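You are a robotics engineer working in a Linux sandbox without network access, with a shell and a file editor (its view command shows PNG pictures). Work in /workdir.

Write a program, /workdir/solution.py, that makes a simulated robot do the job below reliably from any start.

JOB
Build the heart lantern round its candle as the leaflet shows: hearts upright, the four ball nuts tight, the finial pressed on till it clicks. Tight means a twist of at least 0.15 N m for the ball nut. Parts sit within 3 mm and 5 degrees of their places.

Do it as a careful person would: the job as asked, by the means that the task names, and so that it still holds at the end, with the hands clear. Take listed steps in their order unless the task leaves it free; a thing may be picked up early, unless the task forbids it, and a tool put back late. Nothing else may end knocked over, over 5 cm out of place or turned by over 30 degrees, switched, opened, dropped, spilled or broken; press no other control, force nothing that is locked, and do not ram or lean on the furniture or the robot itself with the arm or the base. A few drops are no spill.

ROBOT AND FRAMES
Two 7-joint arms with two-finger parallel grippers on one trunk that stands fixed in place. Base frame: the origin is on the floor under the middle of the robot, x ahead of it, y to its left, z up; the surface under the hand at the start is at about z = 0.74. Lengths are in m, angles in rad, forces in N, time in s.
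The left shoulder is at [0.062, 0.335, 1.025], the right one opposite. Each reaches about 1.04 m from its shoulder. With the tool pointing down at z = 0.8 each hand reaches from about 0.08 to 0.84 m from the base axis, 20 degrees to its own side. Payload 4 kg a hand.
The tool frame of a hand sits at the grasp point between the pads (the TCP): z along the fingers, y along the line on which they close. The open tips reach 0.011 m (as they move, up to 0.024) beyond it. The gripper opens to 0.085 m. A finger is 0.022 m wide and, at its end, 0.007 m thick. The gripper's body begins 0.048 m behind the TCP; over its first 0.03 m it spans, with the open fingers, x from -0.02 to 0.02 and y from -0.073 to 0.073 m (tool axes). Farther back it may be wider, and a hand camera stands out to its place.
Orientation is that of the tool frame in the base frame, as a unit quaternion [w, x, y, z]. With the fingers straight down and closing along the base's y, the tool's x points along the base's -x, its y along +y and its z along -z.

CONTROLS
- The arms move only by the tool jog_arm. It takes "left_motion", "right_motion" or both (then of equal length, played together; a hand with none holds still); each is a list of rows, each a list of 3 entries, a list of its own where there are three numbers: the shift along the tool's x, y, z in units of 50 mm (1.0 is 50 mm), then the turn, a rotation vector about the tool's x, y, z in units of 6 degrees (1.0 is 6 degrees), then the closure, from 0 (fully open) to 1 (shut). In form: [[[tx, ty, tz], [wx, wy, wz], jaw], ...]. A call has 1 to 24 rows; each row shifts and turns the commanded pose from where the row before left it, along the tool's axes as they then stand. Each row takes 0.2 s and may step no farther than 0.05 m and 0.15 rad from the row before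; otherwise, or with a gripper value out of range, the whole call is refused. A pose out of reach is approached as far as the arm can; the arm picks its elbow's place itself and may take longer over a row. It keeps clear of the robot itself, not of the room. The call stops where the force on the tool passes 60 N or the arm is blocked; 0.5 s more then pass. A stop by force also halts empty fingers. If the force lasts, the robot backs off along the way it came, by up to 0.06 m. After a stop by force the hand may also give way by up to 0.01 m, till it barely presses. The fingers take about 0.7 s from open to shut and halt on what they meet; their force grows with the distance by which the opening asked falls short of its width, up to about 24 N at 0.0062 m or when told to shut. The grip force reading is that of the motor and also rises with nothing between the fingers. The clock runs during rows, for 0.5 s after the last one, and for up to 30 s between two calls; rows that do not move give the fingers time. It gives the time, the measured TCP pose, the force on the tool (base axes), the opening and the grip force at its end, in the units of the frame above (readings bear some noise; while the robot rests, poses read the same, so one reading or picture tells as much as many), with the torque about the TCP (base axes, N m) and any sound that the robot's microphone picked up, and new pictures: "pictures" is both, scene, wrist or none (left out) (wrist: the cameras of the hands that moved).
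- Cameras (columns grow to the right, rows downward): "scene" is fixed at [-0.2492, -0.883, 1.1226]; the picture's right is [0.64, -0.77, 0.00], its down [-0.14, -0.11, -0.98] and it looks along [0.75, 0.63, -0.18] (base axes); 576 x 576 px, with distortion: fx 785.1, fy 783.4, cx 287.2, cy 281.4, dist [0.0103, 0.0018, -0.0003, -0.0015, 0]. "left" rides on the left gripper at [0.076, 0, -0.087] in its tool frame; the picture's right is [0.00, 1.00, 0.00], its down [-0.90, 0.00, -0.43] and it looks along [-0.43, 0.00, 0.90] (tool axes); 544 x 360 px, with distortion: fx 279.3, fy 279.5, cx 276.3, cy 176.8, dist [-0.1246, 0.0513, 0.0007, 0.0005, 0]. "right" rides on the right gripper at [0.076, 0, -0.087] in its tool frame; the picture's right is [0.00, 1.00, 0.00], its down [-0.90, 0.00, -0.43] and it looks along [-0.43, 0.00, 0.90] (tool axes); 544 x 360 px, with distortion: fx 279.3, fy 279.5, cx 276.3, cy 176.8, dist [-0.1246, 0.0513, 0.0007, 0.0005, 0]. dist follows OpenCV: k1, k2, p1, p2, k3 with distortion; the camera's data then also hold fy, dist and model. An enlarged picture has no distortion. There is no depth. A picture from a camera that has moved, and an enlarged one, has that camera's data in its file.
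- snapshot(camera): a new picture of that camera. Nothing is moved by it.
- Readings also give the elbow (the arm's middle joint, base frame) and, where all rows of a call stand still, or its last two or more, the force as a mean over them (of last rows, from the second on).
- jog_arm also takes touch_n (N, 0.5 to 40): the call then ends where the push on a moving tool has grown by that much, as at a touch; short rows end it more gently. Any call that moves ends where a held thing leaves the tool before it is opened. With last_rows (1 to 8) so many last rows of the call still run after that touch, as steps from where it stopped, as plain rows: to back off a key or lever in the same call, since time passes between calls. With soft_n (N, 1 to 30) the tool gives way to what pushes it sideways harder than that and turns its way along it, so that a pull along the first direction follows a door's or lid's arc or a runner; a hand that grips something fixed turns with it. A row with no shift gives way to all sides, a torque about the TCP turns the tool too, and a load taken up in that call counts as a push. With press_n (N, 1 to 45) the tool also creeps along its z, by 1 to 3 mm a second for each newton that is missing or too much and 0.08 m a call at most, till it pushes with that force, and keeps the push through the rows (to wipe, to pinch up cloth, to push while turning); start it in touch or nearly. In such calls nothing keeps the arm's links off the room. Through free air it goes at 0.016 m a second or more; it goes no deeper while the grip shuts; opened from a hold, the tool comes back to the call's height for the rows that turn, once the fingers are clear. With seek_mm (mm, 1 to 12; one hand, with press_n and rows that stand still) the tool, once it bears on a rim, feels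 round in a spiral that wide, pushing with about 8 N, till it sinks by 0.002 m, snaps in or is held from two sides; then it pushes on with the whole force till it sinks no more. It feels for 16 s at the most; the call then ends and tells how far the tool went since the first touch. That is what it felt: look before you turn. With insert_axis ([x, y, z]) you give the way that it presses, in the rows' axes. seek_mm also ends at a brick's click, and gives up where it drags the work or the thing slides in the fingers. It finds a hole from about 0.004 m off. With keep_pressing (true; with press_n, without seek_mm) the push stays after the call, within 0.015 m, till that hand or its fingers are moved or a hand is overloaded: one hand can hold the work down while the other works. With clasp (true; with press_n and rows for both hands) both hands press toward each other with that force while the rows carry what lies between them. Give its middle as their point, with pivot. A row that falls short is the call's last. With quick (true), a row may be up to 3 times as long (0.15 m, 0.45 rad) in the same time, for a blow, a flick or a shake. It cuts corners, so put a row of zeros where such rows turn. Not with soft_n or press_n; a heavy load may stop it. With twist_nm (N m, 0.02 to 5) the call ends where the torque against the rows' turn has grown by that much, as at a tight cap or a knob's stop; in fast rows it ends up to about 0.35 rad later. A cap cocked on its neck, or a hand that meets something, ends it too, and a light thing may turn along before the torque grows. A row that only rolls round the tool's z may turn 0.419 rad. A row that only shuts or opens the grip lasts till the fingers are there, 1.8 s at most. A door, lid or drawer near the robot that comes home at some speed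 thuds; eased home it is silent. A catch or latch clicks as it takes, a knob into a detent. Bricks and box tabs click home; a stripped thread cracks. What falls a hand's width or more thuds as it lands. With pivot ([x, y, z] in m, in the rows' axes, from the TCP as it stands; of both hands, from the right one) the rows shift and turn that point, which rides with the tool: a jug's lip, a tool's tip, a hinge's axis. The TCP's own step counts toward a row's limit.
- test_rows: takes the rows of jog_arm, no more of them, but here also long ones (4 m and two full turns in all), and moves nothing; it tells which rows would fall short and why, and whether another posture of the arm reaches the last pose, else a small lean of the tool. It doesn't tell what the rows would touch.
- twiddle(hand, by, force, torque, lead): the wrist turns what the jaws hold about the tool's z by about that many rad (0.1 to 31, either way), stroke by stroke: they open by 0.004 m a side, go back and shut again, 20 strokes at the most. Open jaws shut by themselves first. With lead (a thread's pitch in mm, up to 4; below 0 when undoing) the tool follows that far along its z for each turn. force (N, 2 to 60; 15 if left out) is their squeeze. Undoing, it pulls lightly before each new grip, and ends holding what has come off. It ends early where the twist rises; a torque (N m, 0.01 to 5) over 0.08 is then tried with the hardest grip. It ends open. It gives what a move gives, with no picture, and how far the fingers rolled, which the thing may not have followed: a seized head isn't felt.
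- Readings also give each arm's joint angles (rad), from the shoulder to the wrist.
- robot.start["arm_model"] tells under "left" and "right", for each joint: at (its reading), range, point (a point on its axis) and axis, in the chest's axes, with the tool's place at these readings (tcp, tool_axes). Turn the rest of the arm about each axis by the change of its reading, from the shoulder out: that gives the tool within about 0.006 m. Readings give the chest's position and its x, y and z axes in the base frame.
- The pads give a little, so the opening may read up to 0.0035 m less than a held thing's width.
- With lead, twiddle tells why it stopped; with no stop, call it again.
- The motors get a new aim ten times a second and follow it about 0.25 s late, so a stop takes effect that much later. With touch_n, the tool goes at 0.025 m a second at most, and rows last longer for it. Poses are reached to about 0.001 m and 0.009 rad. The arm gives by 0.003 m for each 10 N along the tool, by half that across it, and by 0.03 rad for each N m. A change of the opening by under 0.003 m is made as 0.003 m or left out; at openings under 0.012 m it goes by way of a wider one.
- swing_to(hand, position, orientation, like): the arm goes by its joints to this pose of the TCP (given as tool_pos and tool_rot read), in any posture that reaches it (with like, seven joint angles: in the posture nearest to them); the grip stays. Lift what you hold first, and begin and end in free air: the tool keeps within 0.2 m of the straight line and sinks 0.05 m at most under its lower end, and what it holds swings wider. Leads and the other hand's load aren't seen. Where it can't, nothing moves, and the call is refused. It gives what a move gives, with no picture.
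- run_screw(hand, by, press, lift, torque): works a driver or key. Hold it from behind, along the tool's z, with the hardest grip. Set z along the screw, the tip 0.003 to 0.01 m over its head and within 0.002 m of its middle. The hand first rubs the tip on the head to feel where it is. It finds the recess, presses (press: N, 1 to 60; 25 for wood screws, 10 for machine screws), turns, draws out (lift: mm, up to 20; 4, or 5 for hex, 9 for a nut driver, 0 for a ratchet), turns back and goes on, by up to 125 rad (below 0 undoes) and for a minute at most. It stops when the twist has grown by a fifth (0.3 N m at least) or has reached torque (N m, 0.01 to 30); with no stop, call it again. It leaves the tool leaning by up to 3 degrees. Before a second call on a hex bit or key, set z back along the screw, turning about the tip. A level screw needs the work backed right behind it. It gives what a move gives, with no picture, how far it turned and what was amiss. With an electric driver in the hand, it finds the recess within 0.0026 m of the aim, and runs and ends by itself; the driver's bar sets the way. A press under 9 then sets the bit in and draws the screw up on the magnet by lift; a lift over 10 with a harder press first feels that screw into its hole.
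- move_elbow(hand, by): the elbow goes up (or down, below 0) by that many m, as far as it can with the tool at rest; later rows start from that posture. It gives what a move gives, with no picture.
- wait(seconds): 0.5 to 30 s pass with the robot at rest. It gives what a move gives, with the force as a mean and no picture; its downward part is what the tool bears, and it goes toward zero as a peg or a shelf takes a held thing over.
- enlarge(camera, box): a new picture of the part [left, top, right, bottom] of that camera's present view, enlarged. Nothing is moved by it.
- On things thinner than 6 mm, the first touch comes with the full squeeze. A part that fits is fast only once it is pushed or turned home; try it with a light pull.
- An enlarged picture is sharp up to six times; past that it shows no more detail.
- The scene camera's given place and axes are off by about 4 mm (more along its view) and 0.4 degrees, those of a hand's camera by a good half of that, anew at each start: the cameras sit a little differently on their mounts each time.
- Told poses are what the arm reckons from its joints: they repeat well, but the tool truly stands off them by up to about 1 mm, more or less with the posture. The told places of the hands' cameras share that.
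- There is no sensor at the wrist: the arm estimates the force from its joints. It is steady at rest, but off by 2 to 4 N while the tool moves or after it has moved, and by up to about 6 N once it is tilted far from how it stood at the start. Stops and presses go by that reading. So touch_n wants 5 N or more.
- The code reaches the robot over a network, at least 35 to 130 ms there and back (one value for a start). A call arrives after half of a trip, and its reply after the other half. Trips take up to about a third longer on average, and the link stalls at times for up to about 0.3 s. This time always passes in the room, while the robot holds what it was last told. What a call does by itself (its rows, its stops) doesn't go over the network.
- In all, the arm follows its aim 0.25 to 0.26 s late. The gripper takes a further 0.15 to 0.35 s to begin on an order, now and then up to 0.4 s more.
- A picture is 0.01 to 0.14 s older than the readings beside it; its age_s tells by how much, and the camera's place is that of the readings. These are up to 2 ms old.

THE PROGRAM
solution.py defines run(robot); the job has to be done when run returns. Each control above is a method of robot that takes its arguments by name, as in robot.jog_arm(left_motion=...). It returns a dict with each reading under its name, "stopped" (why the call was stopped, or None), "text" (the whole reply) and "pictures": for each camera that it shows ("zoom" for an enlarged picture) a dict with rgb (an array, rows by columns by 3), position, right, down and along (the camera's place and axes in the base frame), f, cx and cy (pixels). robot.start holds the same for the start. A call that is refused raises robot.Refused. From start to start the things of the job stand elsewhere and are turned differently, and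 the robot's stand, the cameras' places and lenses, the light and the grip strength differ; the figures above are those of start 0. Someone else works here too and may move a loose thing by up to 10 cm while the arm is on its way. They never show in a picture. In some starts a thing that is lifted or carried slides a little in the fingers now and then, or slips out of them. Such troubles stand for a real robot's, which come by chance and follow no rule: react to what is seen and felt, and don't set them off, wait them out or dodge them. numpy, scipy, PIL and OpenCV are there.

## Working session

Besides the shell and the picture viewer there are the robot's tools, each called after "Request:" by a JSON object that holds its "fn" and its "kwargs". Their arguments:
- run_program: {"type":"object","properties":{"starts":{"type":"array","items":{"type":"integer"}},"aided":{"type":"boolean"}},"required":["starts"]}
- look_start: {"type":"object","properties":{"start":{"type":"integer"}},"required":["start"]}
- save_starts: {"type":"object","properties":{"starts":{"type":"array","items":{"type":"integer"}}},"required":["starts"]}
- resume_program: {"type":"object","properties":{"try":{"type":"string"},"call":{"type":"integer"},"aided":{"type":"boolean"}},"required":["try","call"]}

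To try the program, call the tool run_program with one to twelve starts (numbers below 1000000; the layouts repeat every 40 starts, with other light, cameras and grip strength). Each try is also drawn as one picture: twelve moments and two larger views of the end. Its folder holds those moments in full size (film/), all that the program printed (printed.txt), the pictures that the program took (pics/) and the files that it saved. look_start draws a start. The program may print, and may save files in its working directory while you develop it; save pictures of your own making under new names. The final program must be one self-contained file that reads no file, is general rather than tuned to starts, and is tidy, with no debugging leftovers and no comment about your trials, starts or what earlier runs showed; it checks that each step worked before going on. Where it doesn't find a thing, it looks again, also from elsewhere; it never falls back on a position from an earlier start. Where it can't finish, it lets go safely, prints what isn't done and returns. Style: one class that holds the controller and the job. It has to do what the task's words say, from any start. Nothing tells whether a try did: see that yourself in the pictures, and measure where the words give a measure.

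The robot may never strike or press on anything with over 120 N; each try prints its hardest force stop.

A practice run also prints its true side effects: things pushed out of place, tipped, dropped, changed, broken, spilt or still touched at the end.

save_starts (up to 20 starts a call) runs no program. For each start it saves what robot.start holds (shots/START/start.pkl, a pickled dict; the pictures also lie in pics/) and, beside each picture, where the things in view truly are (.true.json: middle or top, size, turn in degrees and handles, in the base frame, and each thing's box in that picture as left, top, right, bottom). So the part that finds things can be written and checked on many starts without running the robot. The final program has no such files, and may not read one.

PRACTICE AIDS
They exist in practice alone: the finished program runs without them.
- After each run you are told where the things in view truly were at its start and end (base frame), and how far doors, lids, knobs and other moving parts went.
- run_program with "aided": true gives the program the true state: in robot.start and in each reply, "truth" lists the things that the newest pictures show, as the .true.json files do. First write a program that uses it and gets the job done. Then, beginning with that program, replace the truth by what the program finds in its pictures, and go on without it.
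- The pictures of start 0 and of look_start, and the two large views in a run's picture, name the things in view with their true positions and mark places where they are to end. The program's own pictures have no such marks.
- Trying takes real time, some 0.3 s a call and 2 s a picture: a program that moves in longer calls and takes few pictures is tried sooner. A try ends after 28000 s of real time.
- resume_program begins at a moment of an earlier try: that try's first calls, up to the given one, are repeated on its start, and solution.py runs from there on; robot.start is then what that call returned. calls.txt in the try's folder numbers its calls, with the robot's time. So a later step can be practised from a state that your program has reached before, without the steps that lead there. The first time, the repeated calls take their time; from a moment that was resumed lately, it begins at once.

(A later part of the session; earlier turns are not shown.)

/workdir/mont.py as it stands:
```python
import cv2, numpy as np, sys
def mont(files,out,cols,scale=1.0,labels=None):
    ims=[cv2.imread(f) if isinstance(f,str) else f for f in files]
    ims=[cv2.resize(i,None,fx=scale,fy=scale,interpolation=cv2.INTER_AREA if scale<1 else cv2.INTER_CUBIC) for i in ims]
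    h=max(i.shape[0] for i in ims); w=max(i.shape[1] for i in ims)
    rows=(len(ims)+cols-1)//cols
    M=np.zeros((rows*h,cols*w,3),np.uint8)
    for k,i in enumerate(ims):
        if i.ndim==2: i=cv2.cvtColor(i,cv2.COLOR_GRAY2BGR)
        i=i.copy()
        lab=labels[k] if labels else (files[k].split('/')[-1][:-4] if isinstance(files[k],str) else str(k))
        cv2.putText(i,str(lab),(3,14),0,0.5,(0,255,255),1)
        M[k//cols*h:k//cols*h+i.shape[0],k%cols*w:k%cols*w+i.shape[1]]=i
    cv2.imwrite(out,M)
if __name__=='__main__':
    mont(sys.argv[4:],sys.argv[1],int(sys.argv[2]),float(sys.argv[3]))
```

```bash
cd /workdir && cat src/40_vision.py src/50_find.py
```

```text
    # ------------------------------------------------------------ pictures

    def view_of(self, hand, picture):
        axes = np.column_stack([picture["right"], picture["down"], picture["along"]])
        told = frame(picture["position"], Rotation.from_matrix(axes).as_matrix())
        return SimpleNamespace(
            hand=hand, rgb=np.asarray(picture["rgb"], np.float32), told=told, eye=told @ self.mount[hand],
            tool=told @ inverse(CAMERA), width=self.width(hand), layers={},
            focus=np.array([picture["f"], picture.get("fy", picture["f"])]),
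            middle=np.array([picture["cx"], picture["cy"]]), bend=np.array(picture.get("dist", [0] * 5)))

    def heed(self, view):
        """A picture tells the tool's place more finely than the readings; the aim is drawn toward it."""
        hand = view.hand
        self.bias[hand] = view.tool[:3, 3] - self.reading[hand + "_tool_pos"]
        shift, spin = gap(self.aim[hand], view.tool)
        self.aim[hand] = blend(self.aim[hand], view.tool, 1 if shift > 1.5 * MM or spin > DEG else 0.3)
        return view

    def look(self, hand):
        return self.heed(self.view_of(hand, self.call("snapshot", camera=hand)["pictures"][hand]))

    def look_at(self, hand, points, margin=0.006):
        """A picture of the hand's camera, enlarged round the points."""
        whole = self.view_of(hand, self.robot.start["pictures"][hand])
        eye = self.tool(hand) @ CAMERA @ self.mount[hand]
        size = np.array(whole.rgb.shape[1::-1])
        around = np.vstack([points + margin * way for way in (*np.eye(3), *-np.eye(3))])
        pixels = np.clip(self.project(whole, around, eye), 0, size)
        half = np.clip((np.ptp(pixels, axis=0) / size).max(), 1 / 6, 1) * size / 2
        middle = np.clip((pixels.min(0) + pixels.max(0)) / 2, half, size - half)
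        box = [int(round(value)) for value in (*(middle - half), *(middle + half))]
        return self.heed(self.view_of(hand, self.call("enlarge", camera=hand, box=box)["pictures"]["zoom"]))

    @staticmethod
    def project(view, points, eye=None, bent=True):
        local = apply(inverse(view.eye if eye is None else eye), points)
        x, y = np.moveaxis(np.clip(local[..., :2] / np.maximum(local[..., 2:], MM), -3, 3), -1, 0)
        k1, k2, p1, p2, k3 = view.bend * bent
        r2 = x * x + y * y
        gain = 1 + r2 * (k1 + r2 * (k2 + r2 * k3))
        return np.stack([x * gain + 2 * p1 * x * y + p2 * (r2 + 2 * x * x),
                         y * gain + 2 * p2 * x * y + p1 * (r2 + 2 * y * y)], -1) * view.focus + view.middle

    @staticmethod
    def layers(view, colour):
        if colour not in view.layers:
            view.layers[colour] = [cv2.GaussianBlur(view.rgb @ np.float32(mix), (0, 0), 0.9)
                                   for mix in COLOURS[colour]]
        return view.layers[colour]

    def visible(self, view, points, covers=()):
        """Which points are in the picture, behind neither the fingers nor the given solids."""
        pixels, size = self.project(view, points), np.array(view.rgb.shape[1::-1])
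        seen = ((pixels > 3) & (pixels < size - 4)).all(-1)
        for solid in hand_solids(view.width)[6:] + hand_solids(view.width)[:1]:
            seen[seen] = ~shadowed(view.eye[:3, 3], points[seen], view.tool, solid, 1.5 * MM)
        for pose, solid in covers:
            seen[seen] = ~shadowed(view.eye[:3, 3], points[seen], pose, solid, 0.7 * MM)
        return seen

    # ------------------------------------------------------------ fitting outlines to pictures

    def edges(self, view, outlines, pose, reach, covers):
        """Looks across the outlines for edges: rows of point, normal, pixel found, scale, strength."""
        rows = [np.zeros((0, 9))]
        for clouds, colour, sense in outlines:
            clouds = [apply(pose, cloud) for cloud in clouds]
            flats = [self.project(view, cloud, bent=False) for cloud in clouds]
            points, tangents = trace(clouds, flats, 5)
            seen = self.visible(view, points, covers)
            if not seen.any():
                continue
            points, pixels = points[seen], self.project(view, points[seen])
            along = self.project(view, points + tangents[seen]) - pixels
            along /= np.maximum(np.linalg.norm(along, axis=1), 1e-9)[:, None]
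            normals = along[:, ::-1] * [1, -1]
            scale = apply(inverse(view.eye), points)[:, 2] / view.focus[0]
            span = np.ceil(max(reach / np.median(scale), 2.5))
            steps = np.arange(-span - 1.5, span + 1.6, 0.5)
            across = pixels[:, None] + steps[:, None] * normals[:, None]
            profile = np.array([
                sum(map_coordinates(layer, (across + k * along[:, None]).T[::-1], order=1, mode="nearest").T
                    for k in (-1.5, 0, 1.5)) / 3 for layer in self.layers(view, colour)])
            slope, steps = profile[..., :-4] - profile[..., 4:], steps[2:-2]
            slope = (slope * sense if sense else abs(slope)).max(0)
            peaks = (slope[:, 1:-1] >= slope[:, :-2]) & (slope[:, 1:-1] > slope[:, 2:])
            liking = peaks * np.sqrt(np.maximum(slope[:, 1:-1], 0)) * np.exp(-(steps[1:-1] / span) ** 2)
            best, row = liking.argmax(1) + 1, np.arange(len(points))
            low, top, high = (slope[row, best + k] for k in (-1, 0, 1))
            offset = steps[best] + 0.25 * np.clip((low - high) / np.minimum(low - 2 * top + high, -1e-6), -1, 1)
            rows.append(np.column_stack([apply(inverse(pose), points), normals, pixels + offset[:, None] * normals,
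                                         scale, top * (liking.max(1) > 0)]))
        return np.vstack(rows)

    def fit(self, views, outlines, pose, play, pivot=None, reach=0.004, covers=(), calibrate=False):
        """Fits outlines to pictures. play is how far (mm, degrees) the pose may be off along and about
        the pivot's axes. Gives the pose and the share of the outline in view that was found."""
        pivot = frame(pose[:3, 3]) if pivot is None else pivot
        play = np.r_[play, [2.5, 2.5, 2.5, 0.3, 0.3, 0.3] if calibrate else [0] * 6] * np.repeat([MM, DEG] * 2, 3)
        free, relative = play > 0, inverse(pivot) @ pose

        def unpack(values):
            change = np.zeros(12)
            change[free] = values * play[free]
            return pivot @ frame(change[:3], turn(change[3:6])) @ relative, frame(change[6:9], turn(change[9:]))

        def misses(values, found):
            trial, mount = unpack(values)
            return np.concatenate([
                ((self.project(view, apply(trial, rows[:, :3]), view.told @ mount if calibrate else None)
                  - rows[:, 5:7]) * rows[:, 3:5]).sum(1) * rows[:, 7] for view, rows in zip(views, found)])

        def cost(values, found, slop):
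            miss = misses(values, found) / slop
            return np.r_[np.sign(miss) * np.sqrt(np.log1p(miss ** 2) * 40 * len(views) / len(miss)), values]

        values = np.zeros(free.sum())
        for span in np.geomspace(reach, 0.8 * MM, 5):
            rows = [self.edges(view, outlines, pose, span, covers) for view in views]
            found = [part[part[:, 8] > 5] for part in rows]
            if sum(map(len, found)) < 8:
                return pose, 0.0
            values = least_squares(cost, values, args=(found, span / 3), max_nfev=12).x
            pose, mount = unpack(values)
            if calibrate:
                self.mount[views[0].hand] = mount
                for view in views:
                    view.eye = view.told @ mount
        tolerance = np.maximum(0.5 * MM, 0.8 * np.concatenate([part[:, 7] for part in found]))
        return pose, np.sum(abs(misses(values, found)) < tolerance) / sum(map(len, rows))


    def search(self, views, outlines, stance, yaws, low, high, covers=(), cell=0.002):
        """Tries outlines, posed as in stance and turned by each yaw, all over a level area.
        Gives the places, how well each matches, and the best yaw for each."""
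        outlines = [([apply(stance, cloud) for cloud in clouds], *rest) for clouds, *rest in outlines
                    if rest[0] == outlines[0][1]]
        traces = [trace(clouds, [cloud[:, :2] / cell for cloud in clouds], 1) for clouds, _, _ in outlines]
        size = int(max(np.hypot(*points[:, :2].T).max() for points, _ in traces) / cell) + 2
        xs, ys = (np.arange(a - size * cell, b + size * cell, cell) for a, b in zip(low, high))
        grid = np.stack(np.meshgrid(xs, ys, [traces[0][0][:, 2].mean()], indexing="ij"), -1)[:, :, 0]
        _, colour, sense = outlines[0]
        field, weight = 0, 0
        for view in views:
            pixels = np.float32(self.project(view, grid))
            seen = cv2.resize(np.float32(self.visible(view, grid[::3, ::3], covers)), grid.shape[1::-1])
            flats = [cv2.GaussianBlur(cv2.remap(layer, pixels, None, cv2.INTER_LINEAR,
                                                borderMode=cv2.BORDER_REPLICATE), (0, 0), 0.9)
                     for layer in self.layers(view, colour)]
            slopes = np.array([np.gradient(flat, axis=0) + 1j * np.gradient(flat, axis=1) for flat in flats])
            slope = np.take_along_axis(slopes, abs(slopes).argmax(0)[None], 0)[0]
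            field = field + seen * abs(slope) / (abs(slope) + 4) * np.exp(1j * np.angle(slope) * (1 if sense else 2))
            weight = weight + seen
        field = field / np.maximum(weight, 1)
        scores = []
        for yaw in yaws:
            kernel = np.zeros((2 * size + 1,) * 2, complex)
            for (points, tangents), (_, _, sense) in zip(traces, outlines):
                place = (points[:, 0] + 1j * points[:, 1]) * np.exp(1j * yaw) / cell + size * (1 + 1j)
                inward = np.exp(1j * (np.arctan2(tangents[:, 1], tangents[:, 0]) + yaw + np.pi / 2))
                np.add.at(kernel, (np.rint(place.real).astype(int), np.rint(place.imag).astype(int)),
                          inward * sense if sense else inward ** 2)
            kernel /= sum(len(points) for points, _ in traces)
            scores.append(sum(cv2.matchTemplate(np.float32(part(field)), np.float32(part(kernel)), cv2.TM_CCORR)
                              for part in (np.real, np.imag)))
        return grid[size:-size, size:-size, :2], np.max(scores, 0), np.array(yaws)[np.argmax(scores, 0)]

    # ------------------------------------------------------------ finding things

    def all(self, *kinds):
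        return [thing for thing in self.things if thing.kind in kinds]

    def one(self, kind):
        return self.all(kind)[0]

    def add(self, kind, pose):
        self.things.append(SimpleNamespace(kind=kind, pose=pose, grip=None, built=False))

    def surface(self, places):
        """The height of the rack or table under these places."""
        height = np.full(np.shape(places)[:-1], TABLE)
        for rack in self.all("post rack", "panel rack"):
            half = SOLIDS[rack.kind][0][1]
            local = (np.asarray(places)[..., :2] - rack.pose[:2, 3]) @ rack.pose[:2, :2]
            height[(abs(local) < half[:2]).all(-1)] = TABLE + 2 * half[2]
        return height

    def find(self, kind, views, low, high, count=1, without=()):
        """The poses of up to so many things of a kind that rest in an area."""
        stance, yaws = STANCES.get(kind, frame()), np.array(YAWS.get(kind, [0])) * DEG
        others, rows = self.obstacles(without), []
        area = np.stack(np.meshgrid(*np.linspace(low, high, 60).T), -1)
        for level in np.unique(self.surface(area)):
            part = area[self.surface(area) == level]
            places, scores, best = self.search(views, OUTLINES[kind], raised(stance, level), yaws,
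                                               part.min(0) - 0.015, part.max(0) + 0.015, others)
            good = (scores > MATCH.get(kind, 0.5)) & (self.surface(places) == level)
            rows.append(np.column_stack([places[good], np.full(good.sum(), level), best[good], scores[good]]))
        rows, poses = np.vstack(rows), []
        while len(poses) < count:
            for pose, solid in others:
                rows = rows[distance(rows[:, :3] + 0.008 * UP, pose, solid) > 0.003]
            if not len(rows):
                break
            best = rows[rows[:, 4].argmax()]
            poses.append(frame(best[:3], yaw=best[3]) @ stance)
            others = [(poses[-1], solid) for solid in SOLIDS.get(kind, [])]
        return poses

    def overlook(self, hand, x, y):
        """A whole picture from high up, with the camera straight down."""
        self.travel(hand, downward([x, y, 1.11], np.pi, -25.5 * DEG))
        return self.look(hand)

    def sweep(self, attempt):
        """Pictures of the whole table, from other places with each attempt."""
        x, shift = ((0.56, 0), (0.48, -0.07), (0.62, -0.04))[attempt]
        views = []
        for hand, ys in (("right", (-0.36, -0.14)), ("left", (0.44, 0.25, 0.06))):
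            self.park("left" if hand == "right" else "right")
            views += [self.overlook(hand, x, y + shift) for y in ys]
        return views

    def survey(self):
        """Finds the table's edge, the racks, the leaflet and all parts."""
        views = []
        for attempt in range(3):
            views += self.sweep(attempt)
            missing = self.take_stock(views)
            if not missing:
                return
        raise Trouble(f"the {missing} wasn't found")

    def take_stock(self, views):
        """Lists the things in these pictures; gives the first kind that is missing."""
        self.things, self.fixtures = [], []
        edge = self.find("table", views, (0.2, -0.02), (0.55, 0.02))
        if not edge:
            return "table"
        self.front = edge[0][0, 3]
        for kind, low, high in (("panel rack", (self.front + 0.12, -0.6), (0.8, -0.15)),
                                ("post rack", (self.front + 0.12, 0.05), (0.8, 0.55)),
                                ("leaflet", (0.66, -0.35), (0.95, 0.35))):
            poses = self.find(kind, views, low, high)
            if not poses:
                return kind
            self.add(kind, poses[0])
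        for y in (-0.087, -0.029, 0.029, 0.087):
            self.add("post", self.one("post rack").pose @ frame([0.1, y, 0.003], yaw=np.pi / 2))
        for x, y, colour in ((0.0675, -0.064, "red"), (0.0675, 0.064, "pink"),
                             (0.1225, 0.064, "red"), (0.1225, -0.064, "pink")):
            self.add(colour + " panel", self.one("panel rack").pose @ frame([x, y, 0.003], yaw=-np.pi / 2))
        for kind, count in (("roof", 1), ("base", 1), ("cup", 1), ("candle", 1), ("finial", 1), ("nut", 4)):
            poses = self.find(kind, views, (self.front, -0.55), (0.9, 0.65), count)
            if len(poses) < count:
                return kind
            for pose in poses:
                self.add(kind, pose)
        wall = max(0.54, max(thing.pose[1, 3] for thing in self.things) + 0.06)
        self.fixtures = [(frame([self.front, 0, TABLE]), block((0, 900), (-900, 900), (-50, 0))),
                         (frame([0, wall, TABLE]), block((0, 1200), (0, 200), (0, 900)))]
        return None

    def spot(self, hand, thing, play=(3, 3, 0, 0, 0, 3), radius=0.014):
        """Looks closely at a thing where it is thought to be; tells whether it is there."""
        outlines, first = OUTLINES[thing.kind], np.vstack(OUTLINES[thing.kind][0][0])
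        size = np.ptp(first, axis=0).max() / 2
        view = self.look_at(hand, apply(thing.pose, first), radius + 0.003)
        covers, place = self.obstacles([thing]), thing.pose[:2, 3]
        stance = frame([*-place, 0]) @ thing.pose
        yaws = np.arange(-6, 7) * (3 if thing.kind == "finial" else 1.5) * DEG if play[5] else [0]
        cell = np.clip(size / 22, 0.4 * MM, 1.2 * MM)
        places, scores, best = self.search([view], outlines[:1], stance, yaws, place - radius, place + radius,
                                           covers, cell)
        peak = np.unravel_index(scores.argmax(), scores.shape)
        pose = frame([*places[peak], 0], yaw=best[peak]) @ stance
        pose, share = self.fit([view], outlines, pose, play, reach=2.5 * cell, covers=covers)
        if share < 0.45 or scores[peak] < 0.25:
            return False
        thing.pose, thing.view = pose, view
        return True

    def recover(self, hand, thing):
        """Looks for a loose thing that isn't where it was: first round about, then all over the table."""
        place = thing.pose[:2, 3]
        for attempt in range(4):
            if attempt == 0:
                views = [self.overlook(hand, np.clip(place[0] - 0.07, 0.45, 0.6), np.clip(place[1] + y, -0.4, 0.44))
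                         for y in (-0.05, 0.05)]
                poses = self.find(thing.kind, views, place - 0.14, place + 0.14, without=[thing])
            else:
                poses = self.find(thing.kind, self.sweep(attempt - 1), (self.front, -0.55), (0.9, 0.65),
                                  without=[thing])
                self.park("left" if hand == "right" else "right")
            if poses:
                thing.pose = poses[0]
                return
        raise Trouble(f"the {thing.kind} wasn't found again")

    def calibrate(self, hand):
        """Finds how the camera sits on the hand, from views of the base from several sides."""
        base, views = self.one("base"), []
        for yaw, pitch, shift in ((180, -25, (0.07, 0.03)), (100, 0, (0.02, 0.04)), (180, 0, (0.03, -0.04)),
                                  (260, 0, (0.02, -0.04))):
            pose = downward(base.pose[:3, 3] + 0.2 * UP, yaw * DEG, pitch * DEG) @ frame([-shift[0], shift[1], 0])
            while self.slack(hand, pose) < 0:
                pose[:2, 3] -= 0.02 * self.stretch(hand, pose)[:2]
            self.travel(hand, pose)
            views.append(self.look_at(hand, apply(base.pose, square(80, 18))))
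        base.pose, share = self.fit(views, OUTLINES["base"], base.pose, (5, 5, 0, 0, 0, 3), reach=0.007,
                                    covers=self.obstacles([base]), calibrate=True)
        return share > 0.6
```

```bash
cd /workdir && cat src/60_handle.py src/70_job.py dev.py x_b.py build.py
```

```text
    # ------------------------------------------------------------ taking and putting

    def holds(self, thing):
        """The opening to come with, the width held, and the tool poses (in the thing's frame) to choose from."""
        quarters, round_about = np.arange(4) * np.pi / 2, np.arange(24) * np.pi / 12
        if thing.kind == "base":
            return 0.066, 0.0467, [frame(yaw=side) @ downward([0, 0.0486, 0.028], yaw)
                                  for side in quarters for yaw in (0, np.pi)]
        if thing.kind.endswith("panel"):
            return 0.022, 0.004, [downward([0, 0, 0.115], yaw) @ frame(rotation=turn([lean * DEG, 0, 0]))
                                  for yaw in (0, np.pi) for lean in range(-5, 6)]
        opening, width, height, yaws, leans = {
            "cup": (0.072, 0.054, 0.037, round_about, (0, -6, -12)),
            "candle": (0.058, 0.04, 0.066, round_about, (0, -6, -12, -18)),
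            "post": (0.034, 0.018, 0.14, quarters, (0, -3, -6, -9)),
            "roof": (0.058, 0.039, 0.038, quarters, (0,)),
            "nut": (0.04, 0.024, 0.019, round_about, (0, -6, -12, -18, -24, -30)),
        }[thing.kind]
        return opening, width, [downward([0, 0, height], yaw, lean * DEG) for yaw in yaws for lean in leans]

    def plan(self, hand, thing, goals, holds=None):
        """The best way to take a thing so that it can be put at one of the goals: (merit, hold, goal)."""
        opening, _, usual = self.holds(thing)
        body, best = self.body(opening), (-np.inf, None, None)
        for hold in usual if holds is None else holds:
            pose = thing.pose @ hold
            if not all(self.reaches(hand, raised(pose, height)) for height in (0, LIFTS.get(thing.kind, 0.012))):
                continue
            ends = [(abs(self.posture(hand, goal @ hold)[6]), k) for k, goal in enumerate(goals)
                    if self.reaches(hand, raised(goal @ hold, 0.02))]
            if not ends:
                continue
            wrist, k = min(ends)
            merit = -0.02 * (wrist + abs(self.posture(hand, pose)[6])) - 2 * (np.pi - tilt_of(pose))
            if merit < best[0]:
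                continue
            room = min(self.clearance([raised(end, height) for height in (0.005, 0.03, 0.06)], body, [thing], 0.008)
                       for end in (pose, goals[k] @ hold))
            merit -= 60 * (0.008 - room) + 5 * (room < 0.001)
            if merit > best[0]:
                best = (merit, hold, goals[k])
        return best

    def settle(self, hand, pose):
        if gap(self.aim[hand], pose)[0] < 0.006 and gap(self.aim[hand], pose)[1] < 5 * DEG:
            self.move(hand, pose, rest=1)
        else:
            self.travel(hand, pose)

    def feel(self, hand, goal, force=8.0):
        """Moves straight toward the goal till something is touched; gives the distance left."""
        self.move(hand, goal, step=0.005, touch_n=force)
        return np.linalg.norm(self.tool(hand)[:3, 3] - goal[:3, 3])

    def grasp(self, hand, thing, goals, holds=None):
        """Finds the thing, comes down on it and shuts the fingers; gives the goal that suits the grip."""
        opening, width, _ = self.holds(thing)
        for _ in range(6):
            merit, hold, goal = self.plan(hand, thing, goals, holds)
            if merit < -5:
                raise Trouble(f"there is no room or reach to take the {thing.kind}")
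            self.jaw[hand] = 1 - opening / OPENING
            top = max(solid[0][2] + solid[1][2] for solid in SOLIDS[thing.kind])
            self.settle(hand, raised(thing.pose @ hold, max(top - hold[2, 3] + 0.035, 0.06)))
            before = thing.pose
            if not self.spot(hand, thing, PLAY.get(thing.kind, (3, 3, 0, 0, 0, 3))):
                if thing.kind not in FIXED:
                    self.recover(hand, thing)
                continue
            if apart(before, thing.pose) > 0.008:
                continue
            pose = thing.pose @ hold
            self.move(hand, self.leaned(hand, raised(pose, max(top - hold[2, 3] + 0.028, 0.025))), step=0.02)
            if self.feel(hand, pose) < 0.003 and abs(self.set_jaw(hand, 0) - width + 0.0015) < 0.003:
                thing.grip, self.held[hand] = inverse(self.tool(hand)) @ thing.pose, thing
                return goal
            self.release(hand, opening)
        raise Trouble(f"the {thing.kind} couldn't be taken")

    def release(self, hand, opening, rise=0.05):
        self.set_jaw(hand, opening)
        self.held[hand] = None
        self.follow(hand, [self.leaned(hand, raised(self.aim[hand], height))
                           for height in np.linspace(0, rise, 5)[1:]])

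    def lift(self, hand):
        """Draws the held thing straight up out of its seat."""
        thing = self.held[hand]
        self.move(hand, raised(self.aim[hand], LIFTS.get(thing.kind, 0.012)), step=0.006)

    def carry(self, hand, pose):
        """Brings the held thing to a pose."""
        self.settle(hand, pose @ inverse(self.held[hand].grip))

    def inspect(self, hand):
        """Finds how the held thing lies in the fingers; gives its pose."""
        thing = self.held[hand]
        outlines = PANEL_ENDS[np.sign(thing.grip[0, 0])] if thing.kind.endswith("panel") else OUTLINES[thing.kind]
        cloud = np.vstack([cloud for clouds, _, _ in outlines for cloud in clouds])
        view = self.look_at(hand, apply(self.tool(hand) @ thing.grip, cloud))
        pose, share = self.fit([view], outlines, view.tool @ thing.grip, (3, 0.7, 2, 0.7, 2, 0.7),
                               view.tool, 0.003)
        if share < 0.4:
            raise Trouble(f"the {thing.kind} isn't seen in the fingers")
        thing.grip = inverse(view.tool) @ pose
        return pose

    def set_down(self, hand, goal):
        """Stands the held thing on a surface."""
        thing = self.held[hand]
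        self.carry(hand, raised(goal, 0.015))
        self.inspect(hand)
        self.move(hand, raised(goal, 0.008) @ inverse(thing.grip))
        self.feel(hand, raised(goal, -0.006) @ inverse(thing.grip), 5)
        thing.pose = goal
        self.release(hand, self.holds(thing)[0])

    def line_up(self, hand, goal, height):
        """Turns the held thing, so high over the goal, as the goal asks; gives the aim that brings it there."""
        thing = self.held[hand]
        for _ in range(3):
            pose = self.inspect(hand)
            if gap(pose, goal)[1] < 0.7 * DEG:
                break
            self.move(hand, raised(goal, height) @ inverse(thing.grip), step=0.005, rest=1)
        lever = pose[:3, 3] - (pose @ inverse(thing.grip))[:3, 3]
        return frame(goal[:3, 3] - lever, self.aim[hand][:3, :3])

    def insert(self, hand, seat, depth, force):
        """Pushes the held thing into its seat (a pose in the base's frame), which is so deep."""
        thing, base = self.held[hand], self.one("base")
        for _ in range(4):
            self.carry(hand, raised(base.pose @ seat, depth + 0.012))
            self.sight_base(hand)
            home = self.line_up(hand, base.pose @ seat, depth + 0.012)
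            self.move(hand, raised(home, depth + 0.004), step=0.005)
            self.feel(hand, raised(home, -0.006), force)
            if self.tool(hand)[2, 3] < home[2, 3] + 0.002:
                thing.pose, thing.seat, thing.built = base.pose @ seat, seat, True
                return
            self.move(hand, raised(home, depth + 0.012), step=0.006)
        raise Trouble(f"the {thing.kind} didn't go into its seat")

    def sight_base(self, hand):
        """Measures where the base stands now, and with it all that is built on it."""
        base, thing = self.one("base"), self.held[hand]
        view = self.look_at(hand, apply(base.pose, square(80, 18)))
        covers = self.obstacles([base])
        if thing:
            covers += [(view.tool @ thing.grip, solid) for solid in SOLIDS[thing.kind]]
        pose, share = self.fit([view], OUTLINES["base"], base.pose, (4, 4, 0, 0, 0, 3), reach=0.005, covers=covers)
        if share < 0.5:
            raise Trouble("the base isn't where it was")
        self.put_base(pose)

    def put_base(self, pose):
        self.one("base").pose = pose
        for thing in self.things:
            if thing.built:
                thing.pose = pose @ thing.seat

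    # ------------------------------------------------------------ the job

    def loose(self):
        return [thing for thing in self.all("cup", "candle", "nut", "finial") if not thing.built]

    def choose_site(self):
        """A place between the racks where both hands reach over the whole lantern."""
        racks = [(rack.pose, SOLIDS[rack.kind][0]) for rack in self.all("post rack", "panel rack")]

        def merit(site):
            rim = apply(site, filling(SOLIDS["base"][0]))
            room = min(distance(rim, *rack).min() for rack in racks)
            reach = min(self.slack(hand, downward(apply(site, [0.055, y, 0.29])))
                        for hand, y in (("left", -0.055), ("right", 0.055)))
            return 4 * min(room, 0.02) + min(reach, 0.02) - 0.05 * apart(site, self.one("base").pose)

        return max((frame([x, y, TABLE]) for x in max(self.front + 0.08, 0.49) + np.arange(8) * 0.01
                    for y in np.arange(-12, 13) * 0.01), key=merit)

    def drag_path(self, start, goal):
        swing = wrap(yaw_of(goal) - yaw_of(start))
        return [frame(start[:3, 3] + part * (goal[:3, 3] - start[:3, 3]), yaw=yaw_of(start) + part * swing)
                for part in np.linspace(0, 1, 12)]

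    def crowding(self, points):
        """How far points lie inside the room that the base needs on its way and at the site."""
        solid = SOLIDS["base"][0]
        points = np.array(points) * [1, 1, 0] + (TABLE + 0.009) * UP
        way = np.min([distance(points, pose, solid) for pose in self.drag_path(self.one("base").pose, self.site)], 0)
        return np.maximum(0.05 - way, 0.075 - distance(points, self.site, solid))

    def free_place(self, thing):
        """A level place within easy reach of the left hand, with room round it."""
        places = np.array([(x, y, 0) for x in np.arange(self.front + 0.05, 0.66, 0.01)
                           for y in np.arange(0.1, 0.44, 0.01)])
        places[:, 2] = self.surface(places)
        level = np.all([self.surface(places + offset) == places[:, 2] for offset in disc(35, count=8)], 0)
        places = places[level & (self.crowding(places) < -0.02)]
        racks = self.all("post rack", "panel rack")
        room = np.min([distance(places + 0.01 * UP, other.pose, solid) for other in self.things
                       if not any(other is one for one in (thing, *racks)) for solid in SOLIDS[other.kind]], 0)
        merit = np.minimum(room, 0.06) - 0.05 * np.linalg.norm(places[:, :2] - [0.52, 0.27], axis=1)
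        return frame(places[merit.argmax()])

    def put_aside(self, thing):
        place = self.free_place(thing) @ STANCES.get(thing.kind, frame())
        goals = [place @ frame(yaw=yaw) for yaw in np.arange(12) * np.pi / 6]
        hand = max(HANDS, key=lambda hand: self.plan(hand, thing, goals)[0] + 0.2 * (hand == "left"))
        self.use(hand)
        goal = self.grasp(hand, thing, goals)
        self.lift(hand)
        self.set_down(hand, goal)

    def use(self, hand):
        self.park("left" if hand == "right" else "right")

    def place_base(self):
        """Slides the base to the site, with one finger in its recess."""
        base = self.one("base")
        self.site = self.choose_site()
        for thing in sorted(self.loose(), key=lambda thing: thing.kind != "candle"):
            if self.crowding([thing.pose[:3, 3]])[0] > 0 and thing.kind != "finial":
                self.put_aside(thing)
        hand = max(HANDS, key=lambda hand: self.plan(hand, base, [self.site])[0])
        self.use(hand)
        self.grasp(hand, base, [self.site])
        path = [pose @ inverse(base.grip) for pose in self.drag_path(base.pose, self.site)]
        self.follow(hand, path)
        self.put_base(self.aim[hand] @ base.grip)
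        self.release(hand, 0.066)

    def fit_part(self, hand, thing, seats, depth, force):
        base = self.one("base")
        goal = self.grasp(hand, thing, [base.pose @ seat for seat in seats])
        self.lift(hand)
        self.insert(hand, inverse(base.pose) @ goal, depth, force)
        self.release(hand, self.holds(thing)[0])

    def fit_cup(self):
        seats = [frame([0, 0, 0.005], yaw=yaw) for yaw in np.arange(12) * np.pi / 6]
        self.fit_part("left", self.one("cup"), seats, 0.013, 10)

    def fit_candle(self):
        seats = [frame([0, 0, 0.009], yaw=yaw) for yaw in np.arange(12) * np.pi / 6]
        self.fit_part("left", self.one("candle"), seats, 0.025, 10)

    def fit_post(self, corner):
        post = next(post for post in self.all("post") if not post.built)
        seat = frame([*np.array(CORNERS[corner]) * MM, 0.006], yaw=corner * np.pi / 2)
        self.fit_part("left", post, [seat], 0.012, 15)

    def fit_panel(self, colour, side):
        panel = min((panel for panel in self.all(colour + " panel") if not panel.built),
                    key=lambda panel: panel.pose[0, 3])
        seat = frame(yaw=side * np.pi / 2) @ frame([0, -0.055, 0.018])
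        seats = [seat, seat @ frame(yaw=np.pi)] if colour == "red" else [seat]
        self.fit_part("right", panel, seats, 0.144, 10)

    def fit_roof(self):
        seats = [frame([0, 0, 0.147], yaw=side * np.pi / 2) for side in range(4)]
        self.fit_part("right", self.one("roof"), seats, 0.015, 10)
import pickle, time, os, sys, traceback
np.set_printoptions(suppress=True, linewidth=200)
def brief(T): return f"({T[0,3]*1e3:.1f},{T[1,3]*1e3:.1f},{T[2,3]*1e3:.1f}) y{np.degrees(yaw_of(T)):.1f} t{np.degrees(min(tilt_of(T),np.pi-tilt_of(T))):.1f}"
class Dev(LanternBuilder):
    ncall=0; nfit=0; npic=0; verbose=True; draw=True
    def __init__(s,robot,resume=None):
        s.t0=time.time()
        if resume:
            s.__dict__.update(pickle.load(open('/workdir/runs/%s/ckpt_%s.pkl'%tuple(resume.split('/')),'rb'))); s.robot=robot
            robot.start['pictures']=s.pics0; s.t0=time.time(); s.npic=0; s.__dict__.setdefault('bias',{h:np.zeros(3) for h in HANDS})
        else:
            LanternBuilder.__init__(s,robot); s.pics0=robot.start['pictures']
            s.tag='%d'%(abs(hash(tuple(robot.start['right_tool_pos'])))%1000)
    def save(s,name):
        d={k:v for k,v in s.__dict__.items() if k!='robot'}
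        for t in s.things: t.__dict__.pop('view',None)
        pickle.dump(d,open(f'ckpt_{name}.pkl','wb')); print(f'== CKPT {name} call {s.ncall} t {s.reading["t"]} real {time.time()-s.t0:.0f}')
    def call(s,control,**a):
        r=LanternBuilder.call(s,control,**a); s.ncall+=1
        if control in('snapshot','enlarge'): s.npic+=1; return r
        h=a.get('hand') or ('left' if 'left_motion' in a else 'right')
        ex={k:v for k,v in r.items() if k not in('text','pictures','t','stopped','truth') and not k.startswith(('left_','right_','chest','stopped')) and 'joints allow' not in k}
        opt={k:(round(v,3) if isinstance(v,float) else v) for k,v in a.items() if not k.endswith('motion') and k not in('hand','insert_axis','pivot')}
        ex={k:v for k,v in ex.items() if not(control=='move_elbow' and 'out of reach' in k)}
        if s.verbose is True or ex or r['stopped'] or (s.verbose and 'touch_n' in a and s.held[h]):
            print(f"  #{s.ncall} t{r['t']:.0f} {h[0]} {'' if control=='jog_arm' else control}",brief(s.tool(h)),'F',r[h+'_contact_force'],'Mz',r[h+'_wrist_torque'][2],'w%.1f'%(r[h+'_grip_width']*1e3),'q%.1f,%.1f'%tuple(r[h+'_joint angles'][2::4]),opt or '',(r['stopped'] or '').replace('stopped in row','STOP').replace('the force on the tool changed by as much as was asked','touch').split('; the commanded')[0].replace(' (left hand)','').replace(' (right hand)','')[:200],ex or '')
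        return r
    def view_of(s,hand,picture):
        v=LanternBuilder.view_of(s,hand,picture); v.n=s.ncall; v.npic=s.npic; return v
    def fit(s,views,outlines,pose,play,pivot=None,reach=0.004,covers=(),**k):
        out=LanternBuilder.fit(s,views,outlines,pose,play,pivot,reach,covers,**k); s.nfit+=1
        bare=[{k:x for k,x in vars(v).items() if k not in('rgb','layers')} for v in views]
        with open('fits.pkl','ab') as f: pickle.dump(dict(n=s.nfit,views=bare,outlines=outlines,pose=pose,play=play,pivot=pivot,reach=reach,covers=covers,out=out),f)
        who=sys._getframe(1).f_code.co_name
        d=inverse(frame(pose[:3,3]))@out[0]
        if s.verbose or out[1]<0.7: print(f'  fit{s.nfit} {who} #{s.ncall}',brief(out[0]),'d',np.round(d[:3,3]*1e3,1),'q%.2f'%out[1])
        if s.draw:
            ims=[]
            for v in views[-2:]:
                im=cv2.resize(v.rgb[:,:,::-1].astype(np.uint8),None,fx=1.5,fy=1.5,interpolation=cv2.INTER_CUBIC)
                rows=s.edges(v,outlines,out[0],0.001,covers)
                for P,r in zip(s.project(v,apply(out[0],rows[:,:3])),rows):
                    ok=r[8]>5 and abs((P-r[5:7])@r[3:5])*r[7]<max(.0005,.8*r[7])
                    cv2.circle(im,tuple(np.int32(((P+.5)*1.5-.5)*16)),12,(0,255,0) if ok else (255,0,255),-1,cv2.LINE_AA,4)
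                ims.append(im[:536])
            cv2.imwrite(f'fit{s.nfit:03d}_{who}.jpg',np.hstack(ims),[1,88])
        return out
    def scene(s,point,half):
        v=LanternBuilder.view_of(s,'left',s.pics0['scene']); u=s.project(v,np.array(point),v.told); r=half*v.focus[0]/apply(inverse(v.told),point)[2]
        return s.call('enlarge',camera='scene',box=[int(np.clip(x,0,576)) for x in(u[0]-r,u[1]-r,u[0]+r,u[1]+r)])
    def truth(s,name,r=None): return [t for t in (r or s.reading).get('truth',[]) if t['name'].endswith(name)]
def run(robot):
    s=Dev(robot,'015_start1/roof'); s.verbose=False
    h='left'; base=s.one('base'); roof=s.one('roof')
    nut=s.all('nut')[0]
    stud=base.pose@frame([-.055,-.055,.155])
    goal=s.grasp(h,nut,[stud@frame([0,0,.009],yaw=y) for y in np.arange(12)*np.pi/6]); s.lift(h); s.verbose=True
    s.carry(h,raised(goal,.033))
    v=s.look_at(h,apply(roof.pose,square(80,8))); s.fit([v],OUTLINES['roof'],roof.pose,(3,3,2,0,0,2))
    s.fit([v],[([square(34,14)],'any',0)],roof.pose,(1,1,3,0,0,1)); s.fit([v],[([square(19.5,34)],'any',0)],roof.pose,(1,1,3,0,0,1))
    v=s.look_at(h,apply(stud,square(8))); T,q=s.fit([v],OUTLINES['stud'],stud,(2,2,0,0,0,0),reach=.003)
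    goal=frame(T[:3,3]+.009*UP,goal[:3,:3])
    home=s.line_up(h,goal,.033); print('home',brief(home))
    s.move(h,raised(home,.011),step=.005); s.scene(stud[:3,3]+.01*UP,.04)
    s.feel(h,raised(home,-.003),5); s.scene(stud[:3,3]+.01*UP,.04)
    s.save('nut')
    for k in range(3):
        r=s.call('twiddle',hand=h,by=20,force=15,torque=0.2,lead=1.0); print(r['text'][:900]); s.scene(stud[:3,3]+.01*UP,.04)
        if r['stopped']: break
import glob,sys
src=''.join(open(f).read() for f in sorted(glob.glob('/workdir/src/*.py')))
open('/workdir/lantern.py','w').write(src)
if len(sys.argv)>1:
    src+='\n\n'+open('/workdir/dev.py').read()+'\n\n'+open(sys.argv[1]).read()
open('/workdir/solution.py','w').write(src)
compile(src,'solution.py','exec')
```

```bash
cd /workdir && ls; ls runs; ls runs/016_start1 runs/016_start1/pics runs/016_start1/film; cat runs/016_start1/printed.txt | cut -c1-900; cat t3.py t4.py sv.py; ls v | tail -80
```

```text
__pycache__
build.py
ckpt
core0.py
dev.py
lantern.py
lib0.py
mont.py
pics
runs
shots
solution.py
src
start0
sv.py
t1.py
t2.py
t3.py
t4.py
t4b.py
t5.py
v
vis0.py
x_a.py
x_b.py
x_survey.py
002_start0
003_start0
004_start0
005_start0
006_start1
007_start0
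008_start11
008_start13
008_start16
008_start19
008_start2
008_start6
008_start9
009_start9
010_start1
011_start1
012_start1
013_start1
014_start1
015_start1
016_start1
runs/016_start1:
calls.txt
ckpt_nut.pkl
film
film.png
fit067_spot.jpg
fit068_run.jpg
fit069_run.jpg
fit070_run.jpg
fit071_run.jpg
fit072_inspect.jpg
fits.pkl
pics
printed.txt
solution.py

runs/016_start1/film:
00_330s.png
01_348s.png
02_371s.png
03_393s.png
04_413s.png
05_437s.png
06_492s.png
07_518s.png
08_580s.png
09_652s.png
10_693s.png
11_693s.png

runs/016_start1/pics:
412_zoom.json
412_zoom.png
419_zoom.json
419_zoom.png
420_zoom.json
420_zoom.png
421_zoom.json
421_zoom.png
423_zoom.json
423_zoom.png
426_zoom.json
426_zoom.png
429_zoom.json
429_zoom.png
432_zoom.json
432_zoom.png
435_zoom.json
435_zoom.png
  #370 t512 l  (375.9,241.0,956.7) y-14.8 t0.5 F [0.1, 0.2, -0.7] Mz -0.15 w23.5 q-0.2,-0.1   
  #371 t514 l  (438.1,-66.5,957.2) y-44.3 t0.7 F [-0.4, 1.6, -1.3] Mz -0.19 w23.5 q-0.3,-0.2   
  fit68 run #372 (491.8,-10.6,887.9) y0.1 t0.0 d [0.8 0.5 0.9] q0.80
  fit69 run #372 (491.5,-9.8,885.5) y0.3 t0.0 d [ 0.4  1.3 -1.5] q0.63
  fit70 run #372 (492.1,-12.1,889.3) y0.2 t0.0 d [ 1.  -1.   2.3] q0.93
  fit71 run #373 (436.0,-66.2,895.0) y0.5 t0.0 d [-0.5  0.3  0. ] q0.98
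  fit72 inspect #374 (437.6,-65.5,937.3) y-29.4 t0.2 d [ 0.2  0.5 -0.3] q0.81
home (436.6,-66.7,923.7) y-44.3 t0.6
  #375 t517 l  (436.7,-66.0,935.1) y-44.2 t0.7 F [-0.2, 0.5, 0.1] Mz 0.04 w23.5 q-0.3,-0.2   
  #377 t518 l  (436.5,-66.4,929.8) y-44.2 t0.6 F [-0.7, 1.7, -2.3] Mz -0.01 w23.5 q-0.3,-0.2 {'touch_n': 5} STOP 3: touch 
== CKPT nut call 378 t 518.5 real 56
  #379 t580 l twiddle (435.6,-65.2,927.9) y115.5 t0.9 F [0.8, -0.6, -1.2] Mz -0.01 w35.3 q-1.0,3.0 {'by': 20, 'force': 15, 'torque': 0.2, 'lead': 1.0}  {'fingers rolled': 16.057, 'strokes': 6}
t: 580.3
left_tool_pos: [0.4362, -0.0666, 0.928]
left_tool_rot: [0.004, 0.534, 0.846, -0.007]
left_contact_force: [0.8, -0.6, -1.2]
left_mean force: [0.77, -0.8, -1.17]
left_wrist_torque: [0.33, 0.25, -0.01]
left_grip_width: 0.0353
left_gripper_force: 0.1
left_joint angles: [0.33, 0.855, -0.986, 1.3, 0.698, 1.326, 2.969]
left_elbow: [0.3602, 0.236, 1.3051]
right_tool_pos: [0.4498, -0.3858, 1.079]
right_tool_rot: [0.0, 1.0, -0.001, 0.003]
right_contact_force: [0.4, 2.1, 0.2]
right_mean force: [0.39, 2.11, 0.22]
right_wrist_torque: [-0.36, -0.05, -0.15]
right_grip_width: 0.0583
right_gripper_force: 0.0
right_joint angles: [-0.042, 0.194, 0.129, 1.536, -0.026, 1.41, 0.173]
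right_elbow: [0.141, -0.339, 1.4379]
chest position: [0.0001, 0.0, 1.0247]
chest axes: [[1.0, 0.0, 0.0], [0.0, 1.0, 0.0], [0.0, 0.0, 1.0]]
fingers rolled: 16.057
strokes: 6
  #381 t652 l twiddle (437.8,-63.6,926.7) y125.4 t0.9 F [1.8, 1.3, -0.6] Mz 0.09 w35.5 q-0.9,2.8 {'by': 20, 'force': 15, 'torque': 0.2, 'lead': 1.0}  {'fingers rolled': 15.533, 'strokes': 6}
t: 652.3
left_tool_pos: [0.4384, -0.065, 0.9268]
left_tool_rot: [0.004, 0.459, 0.889, -0.007]
left_contact_force: [1.8, 1.3, -0.6]
left_mean force: [1.71, 1.24, -0.75]
left_wrist_torque: [-0.09, 0.16, 0.09]
left_grip_width: 0.0355
left_gripper_force: 0.0
left_joint angles: [0.339, 0.841, -0.946, 1.306, 0.668, 1.306, 2.817]
left_elbow: [0.355, 0.2349, 1.309]
right_tool_pos: [0.4498, -0.3858, 1.079]
right_tool_rot: [0.0, 1.0, -0.001, 0.003]
right_contact_force: [0.4, 1.8, 0.6]
right_mean force: [0.42, 1.76, 0.57]
right_wrist_torque: [-0.3, -0.05, -0.18]
right_grip_width: 0.0583
right_gripper_force: 0.0
right_joint angles: [-0.044, 0.194, 0.129, 1.536, -0.026, 1.41, 0.173]
right_elbow: [0.141, -0.339, 1.4379]
chest position: [0.0001, 0.0, 1.0247]
chest axes: [[1.0, 0.0, 0.0], [0.0, 1.0, 0.0], [0.0, 0.0, 1.0]]
fingers rolled: 15.533
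strokes: 6
  #383 t693 l twiddle (438.5,-62.9,926.1) y145.9 t1.1 F [-0.2, 0.3, -1.3] Mz -0.05 w35.3 q-0.9,2.5 {'by': 20, 'force': 15, 'torque': 0.2, 'lead': 1.0} the twist at the wrist rose to the torque asked for {'fingers rolled': 5.829, 'strokes': 4}
t: 693.3
left_tool_pos: [0.4391, -0.0643, 0.9262]
left_tool_rot: [0.0, 0.293, 0.956, -0.01]
left_contact_force: [-0.2, 0.3, -1.3]
left_mean force: [0.0, 0.2, -1.26]
left_wrist_torque: [0.04, 0.08, -0.05]
left_grip_width: 0.0353
left_gripper_force: 0.0
left_joint angles: [0.363, 0.813, -0.866, 1.304, 0.6, 1.279, 2.508]
left_elbow: [0.3449, 0.2301, 1.318]
right_tool_pos: [0.4498, -0.3858, 1.079]
right_tool_rot: [0.0, 1.0, -0.001, 0.003]
right_contact_force: [-0.1, 1.6, 0.3]
right_mean force: [-0.2, 1.59, 0.29]
right_wrist_torque: [-0.24, 0.0, -0.13]
right_grip_width: 0.0583
right_gripper_force: 0.0
right_joint angles: [-0.044, 0.194, 0.129, 1.536, -0.026, 1.41, 0.173]
right_elbow: [0.141, -0.339, 1.4379]
chest position: [0.0001, 0.0, 1.0247]
chest axes: [[1.0, 0.0, 0.0], [0.0, 1.0, 0.0], [0.0, 0.0, 1.0]]
fingers rolled: 5.829
strokes: 4
stopped: the twist at the wrist rose to the torque as
import json,sv
from lantern import *
import lantern
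def jview(f):
    d=json.load(open(f[:-4]+'.json')); d['rgb']=cv2.imread(f)[:,:,::-1]
    s=LanternBuilder.__new__(LanternBuilder); s.mount={'left':np.eye(4)}; s.reading={'left_grip_width':0.085}
    return s.view_of('left',d)
def orth(v,c,z,half,res,yaw=0):
    g=np.arange(-half,half,res); X,Y=np.meshgrid(g,g)
    P=apply(frame([c[0],c[1],z],yaw=yaw),np.stack([-Y,-X,0*X],-1))
    u=LanternBuilder.project(v,P).astype(np.float32)
    return cv2.remap(v.rgb[:,:,::-1].astype(np.uint8),u[...,0],u[...,1],cv2.INTER_CUBIC)
def grid(im,step):
    im=im.copy(); n=im.shape[0]//2
    for k in range(-40,41):
        p=int(n+k*step); ov=im.copy(); cv2.line(ov,(p,0),(p,9999),(255,255,0),1); cv2.line(ov,(0,p),(9999,p),(255,255,0),1); im=cv2.addWeighted(ov,.6 if k==0 else .2,im,.4 if k==0 else .8,0)
    return im
if __name__=='__main__':
    v=jview('runs/003_start0/pics/022_zoom.png')
    m=(v.rgb[...,0]>2.2*v.rgb[...,1]); ys,xs=np.nonzero(m)
    ray=v.eye[:3,:3]@np.r_[(np.array([xs.mean(),ys.mean()])-v.middle)/v.focus,1]; c=v.eye[:3,3]+ray*(0.7475-v.eye[2,3])/ray[2]; print(c,v.eye[:3,3])
    a=grid(orth(v,c,0.7475,0.035,0.0001,np.radians(-137)),50)
    V=sv.load(0)
    b=grid(orth(V[0],(0.59,-0.301),0.778,0.0875,0.00025,np.radians(4)),40)
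    cv2.imwrite('v/a.png',np.hstack([a,b]))
    for k in (0,9,11,13):
        print(k,[ (t['name'],t['centre'],t['size'],t['yaw'],t['tilt']) for v in sv.load(k) for t in v.truth or [] if 'finial' in t['name']][:1])
def cview(run,k,ck,hand='left',width=0.05):
    """k-th picture taken (1-based)"""
    import pickle,glob
    d=pickle.load(open(ck if '/' in ck else f'runs/{run}/ckpt_{ck}.pkl','rb'))
    s=LanternBuilder.__new__(LanternBuilder); s.__dict__.update(d); s.reading[hand+'_grip_width']=width
    f=pics(run)[k-1]; p=json.load(open(f[:-4]+'.json')); p['rgb']=cv2.imread(f)[:,:,::-1]
    return s,s.view_of(hand,p)
def pics(run):
    import glob
    return sorted([f for f in glob.glob(f'runs/{run}/pics/*.png') if '/000_' not in f],key=lambda f:int(f.split('/')[-1].split('_')[0]))
def fits(run):
    import pickle
    out={}; P=pics(run)
    with open(f'runs/{run}/fits.pkl','rb') as f:
        while True:
            try: d=pickle.load(f)
            except EOFError: return out
            d['files']=[P[v['npic']-1] for v in d['views']]; out[d['n']]=d
def fviews(d): return [SimpleNamespace(**v,rgb=np.float32(cv2.imread(f)[:,:,::-1]),layers={}) for v,f in zip(d['views'],d['files'])]
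S=LanternBuilder.__new__(LanternBuilder)
def polar(v,T,z,r0,r1,res=0.02):
    r=np.arange(r0,r1,res); a=np.arange(0,360,.5)*DEG
    P=np.stack([np.outer(r,np.cos(a)),np.outer(r,np.sin(a)),np.full((len(r),len(a)),z)],-1)*MM
    u=np.float32(LanternBuilder.project(v,apply(T,P))); im=cv2.remap(v.rgb[:,:,::-1].astype(np.uint8),u,None,cv2.INTER_CUBIC)
    for k in range(int(r0)+1,int(r1)+1):
        y=int((k-r0)/res); cv2.line(im,(0,y),(720,y),(255,255,0),1); cv2.putText(im,str(k),(2,y-2),0,.4,(0,255,255))
    return im
from t3 import *
s=LanternBuilder.__new__(LanternBuilder); s.mount={h:np.eye(4) for h in HANDS}
import glob
def tr(k,name):
    out={}
    for f in glob.glob(f'shots/{k}/pics/*.true.json'):
        for t in json.load(open(f))['things']:
            if t['name'].endswith(name): out[tuple(t['centre'])]=t
    return list(out.values())
if __name__=='__main__':
  for k in (0,2,6,9,11,13,16,19):
    V=sv.load(k); line=f'{k}: '
    for name,z,vs in(('panel',.77,V[:1]),('post',.755,V[3:4])):
        T=tr(k,name); c=np.mean([t['centre'] for t in T],0); yaw=wrap(np.mean([wrap(t['yaw']*DEG,np.pi/2) for t in T]),np.pi/2)
        v=vs[0]; F=frame([c[0],c[1],z],yaw=yaw); L=s.layers(v,'warm')[0]
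        def prof(pts): 
            u=s.project(v,apply(F,pts)); return map_coordinates(L,u.T[::-1],order=1).T.mean(0)
        g=np.arange(-.32,.2,.0005)
        px=np.gradient(prof(np.array([[[x,y,0] for x in g] for y in np.linspace(-.1,.1,21)])))
        py=np.gradient(prof(np.array([[[x,y,0] for y in g] for x in np.linspace(-.09,-.05,21)])))
        def pk(p,a,b,sg): m=(g>a)&(g<b); return g[m][np.argmax(p[m]*sg)]*1e3
        line+=f'{name} n{len(T)} yaw{yaw/DEG:.0f} x {pk(px,-.3,-.2,1):.0f} {pk(px,.03,.09,-1):.0f} y {pk(py,-.15,-.09,1):.0f} {pk(py,.09,.15,-1):.0f} '
        line+=str([np.round(apply(inverse(F),t['centre'])[:2]*1e3).tolist() for t in (tr(k,'roof') if name=='panel' else tr(k,'cup'))])+' | '
    print(line)
import pickle,sys,numpy as np,cv2,glob
from lantern import *
def load(k):
    f=glob.glob(f'/workdir/runs/*_start{k}/survey.pkl')[-1]
    V=pickle.load(open(f,'rb'))
    for v in V: v.rgb=v.rgb.astype(np.float32); v.layers={}
    return V
if __name__=='__main__':
    rows=[]
    for k in sys.argv[1:]:
        V=load(k); ims=[v.rgb[:,:,::-1].astype(np.uint8) for v in V]
        rows.append(np.hstack([ims[2],ims[3],ims[4]])); rows.append(np.hstack([ims[1],ims[0],0*ims[0]]))
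    cv2.imwrite('v/a.png',np.vstack(rows))
a.png
b.png
lefts.png
rights.png
scenes.png
```

View /workdir/start0/pics/000_scene.png

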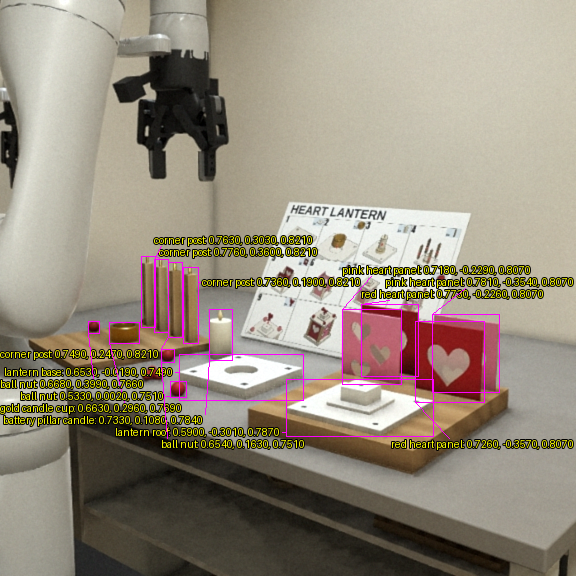

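```bash
cd /workdir && ls runs/002_start0/pics runs/003_start0/pics | grep png; python3 mont.py v/a.png 4 0.6 $(ls runs/002_start0/pics/*zoom.png | head -12)
```

```text
000_left.png
000_right.png
000_scene.png
001_zoom.png
002_zoom.png
003_zoom.png
004_zoom.png
005_zoom.png
006_zoom.png
007_zoom.png
000_left.png
000_right.png
000_scene.png
002_right.png
003_zoom.png
004_zoom.png
005_zoom.png
006_zoom.png
008_right.png
009_zoom.png
013_left.png
014_zoom.png
016_left.png
017_zoom.png
021_left.png
022_zoom.png
```

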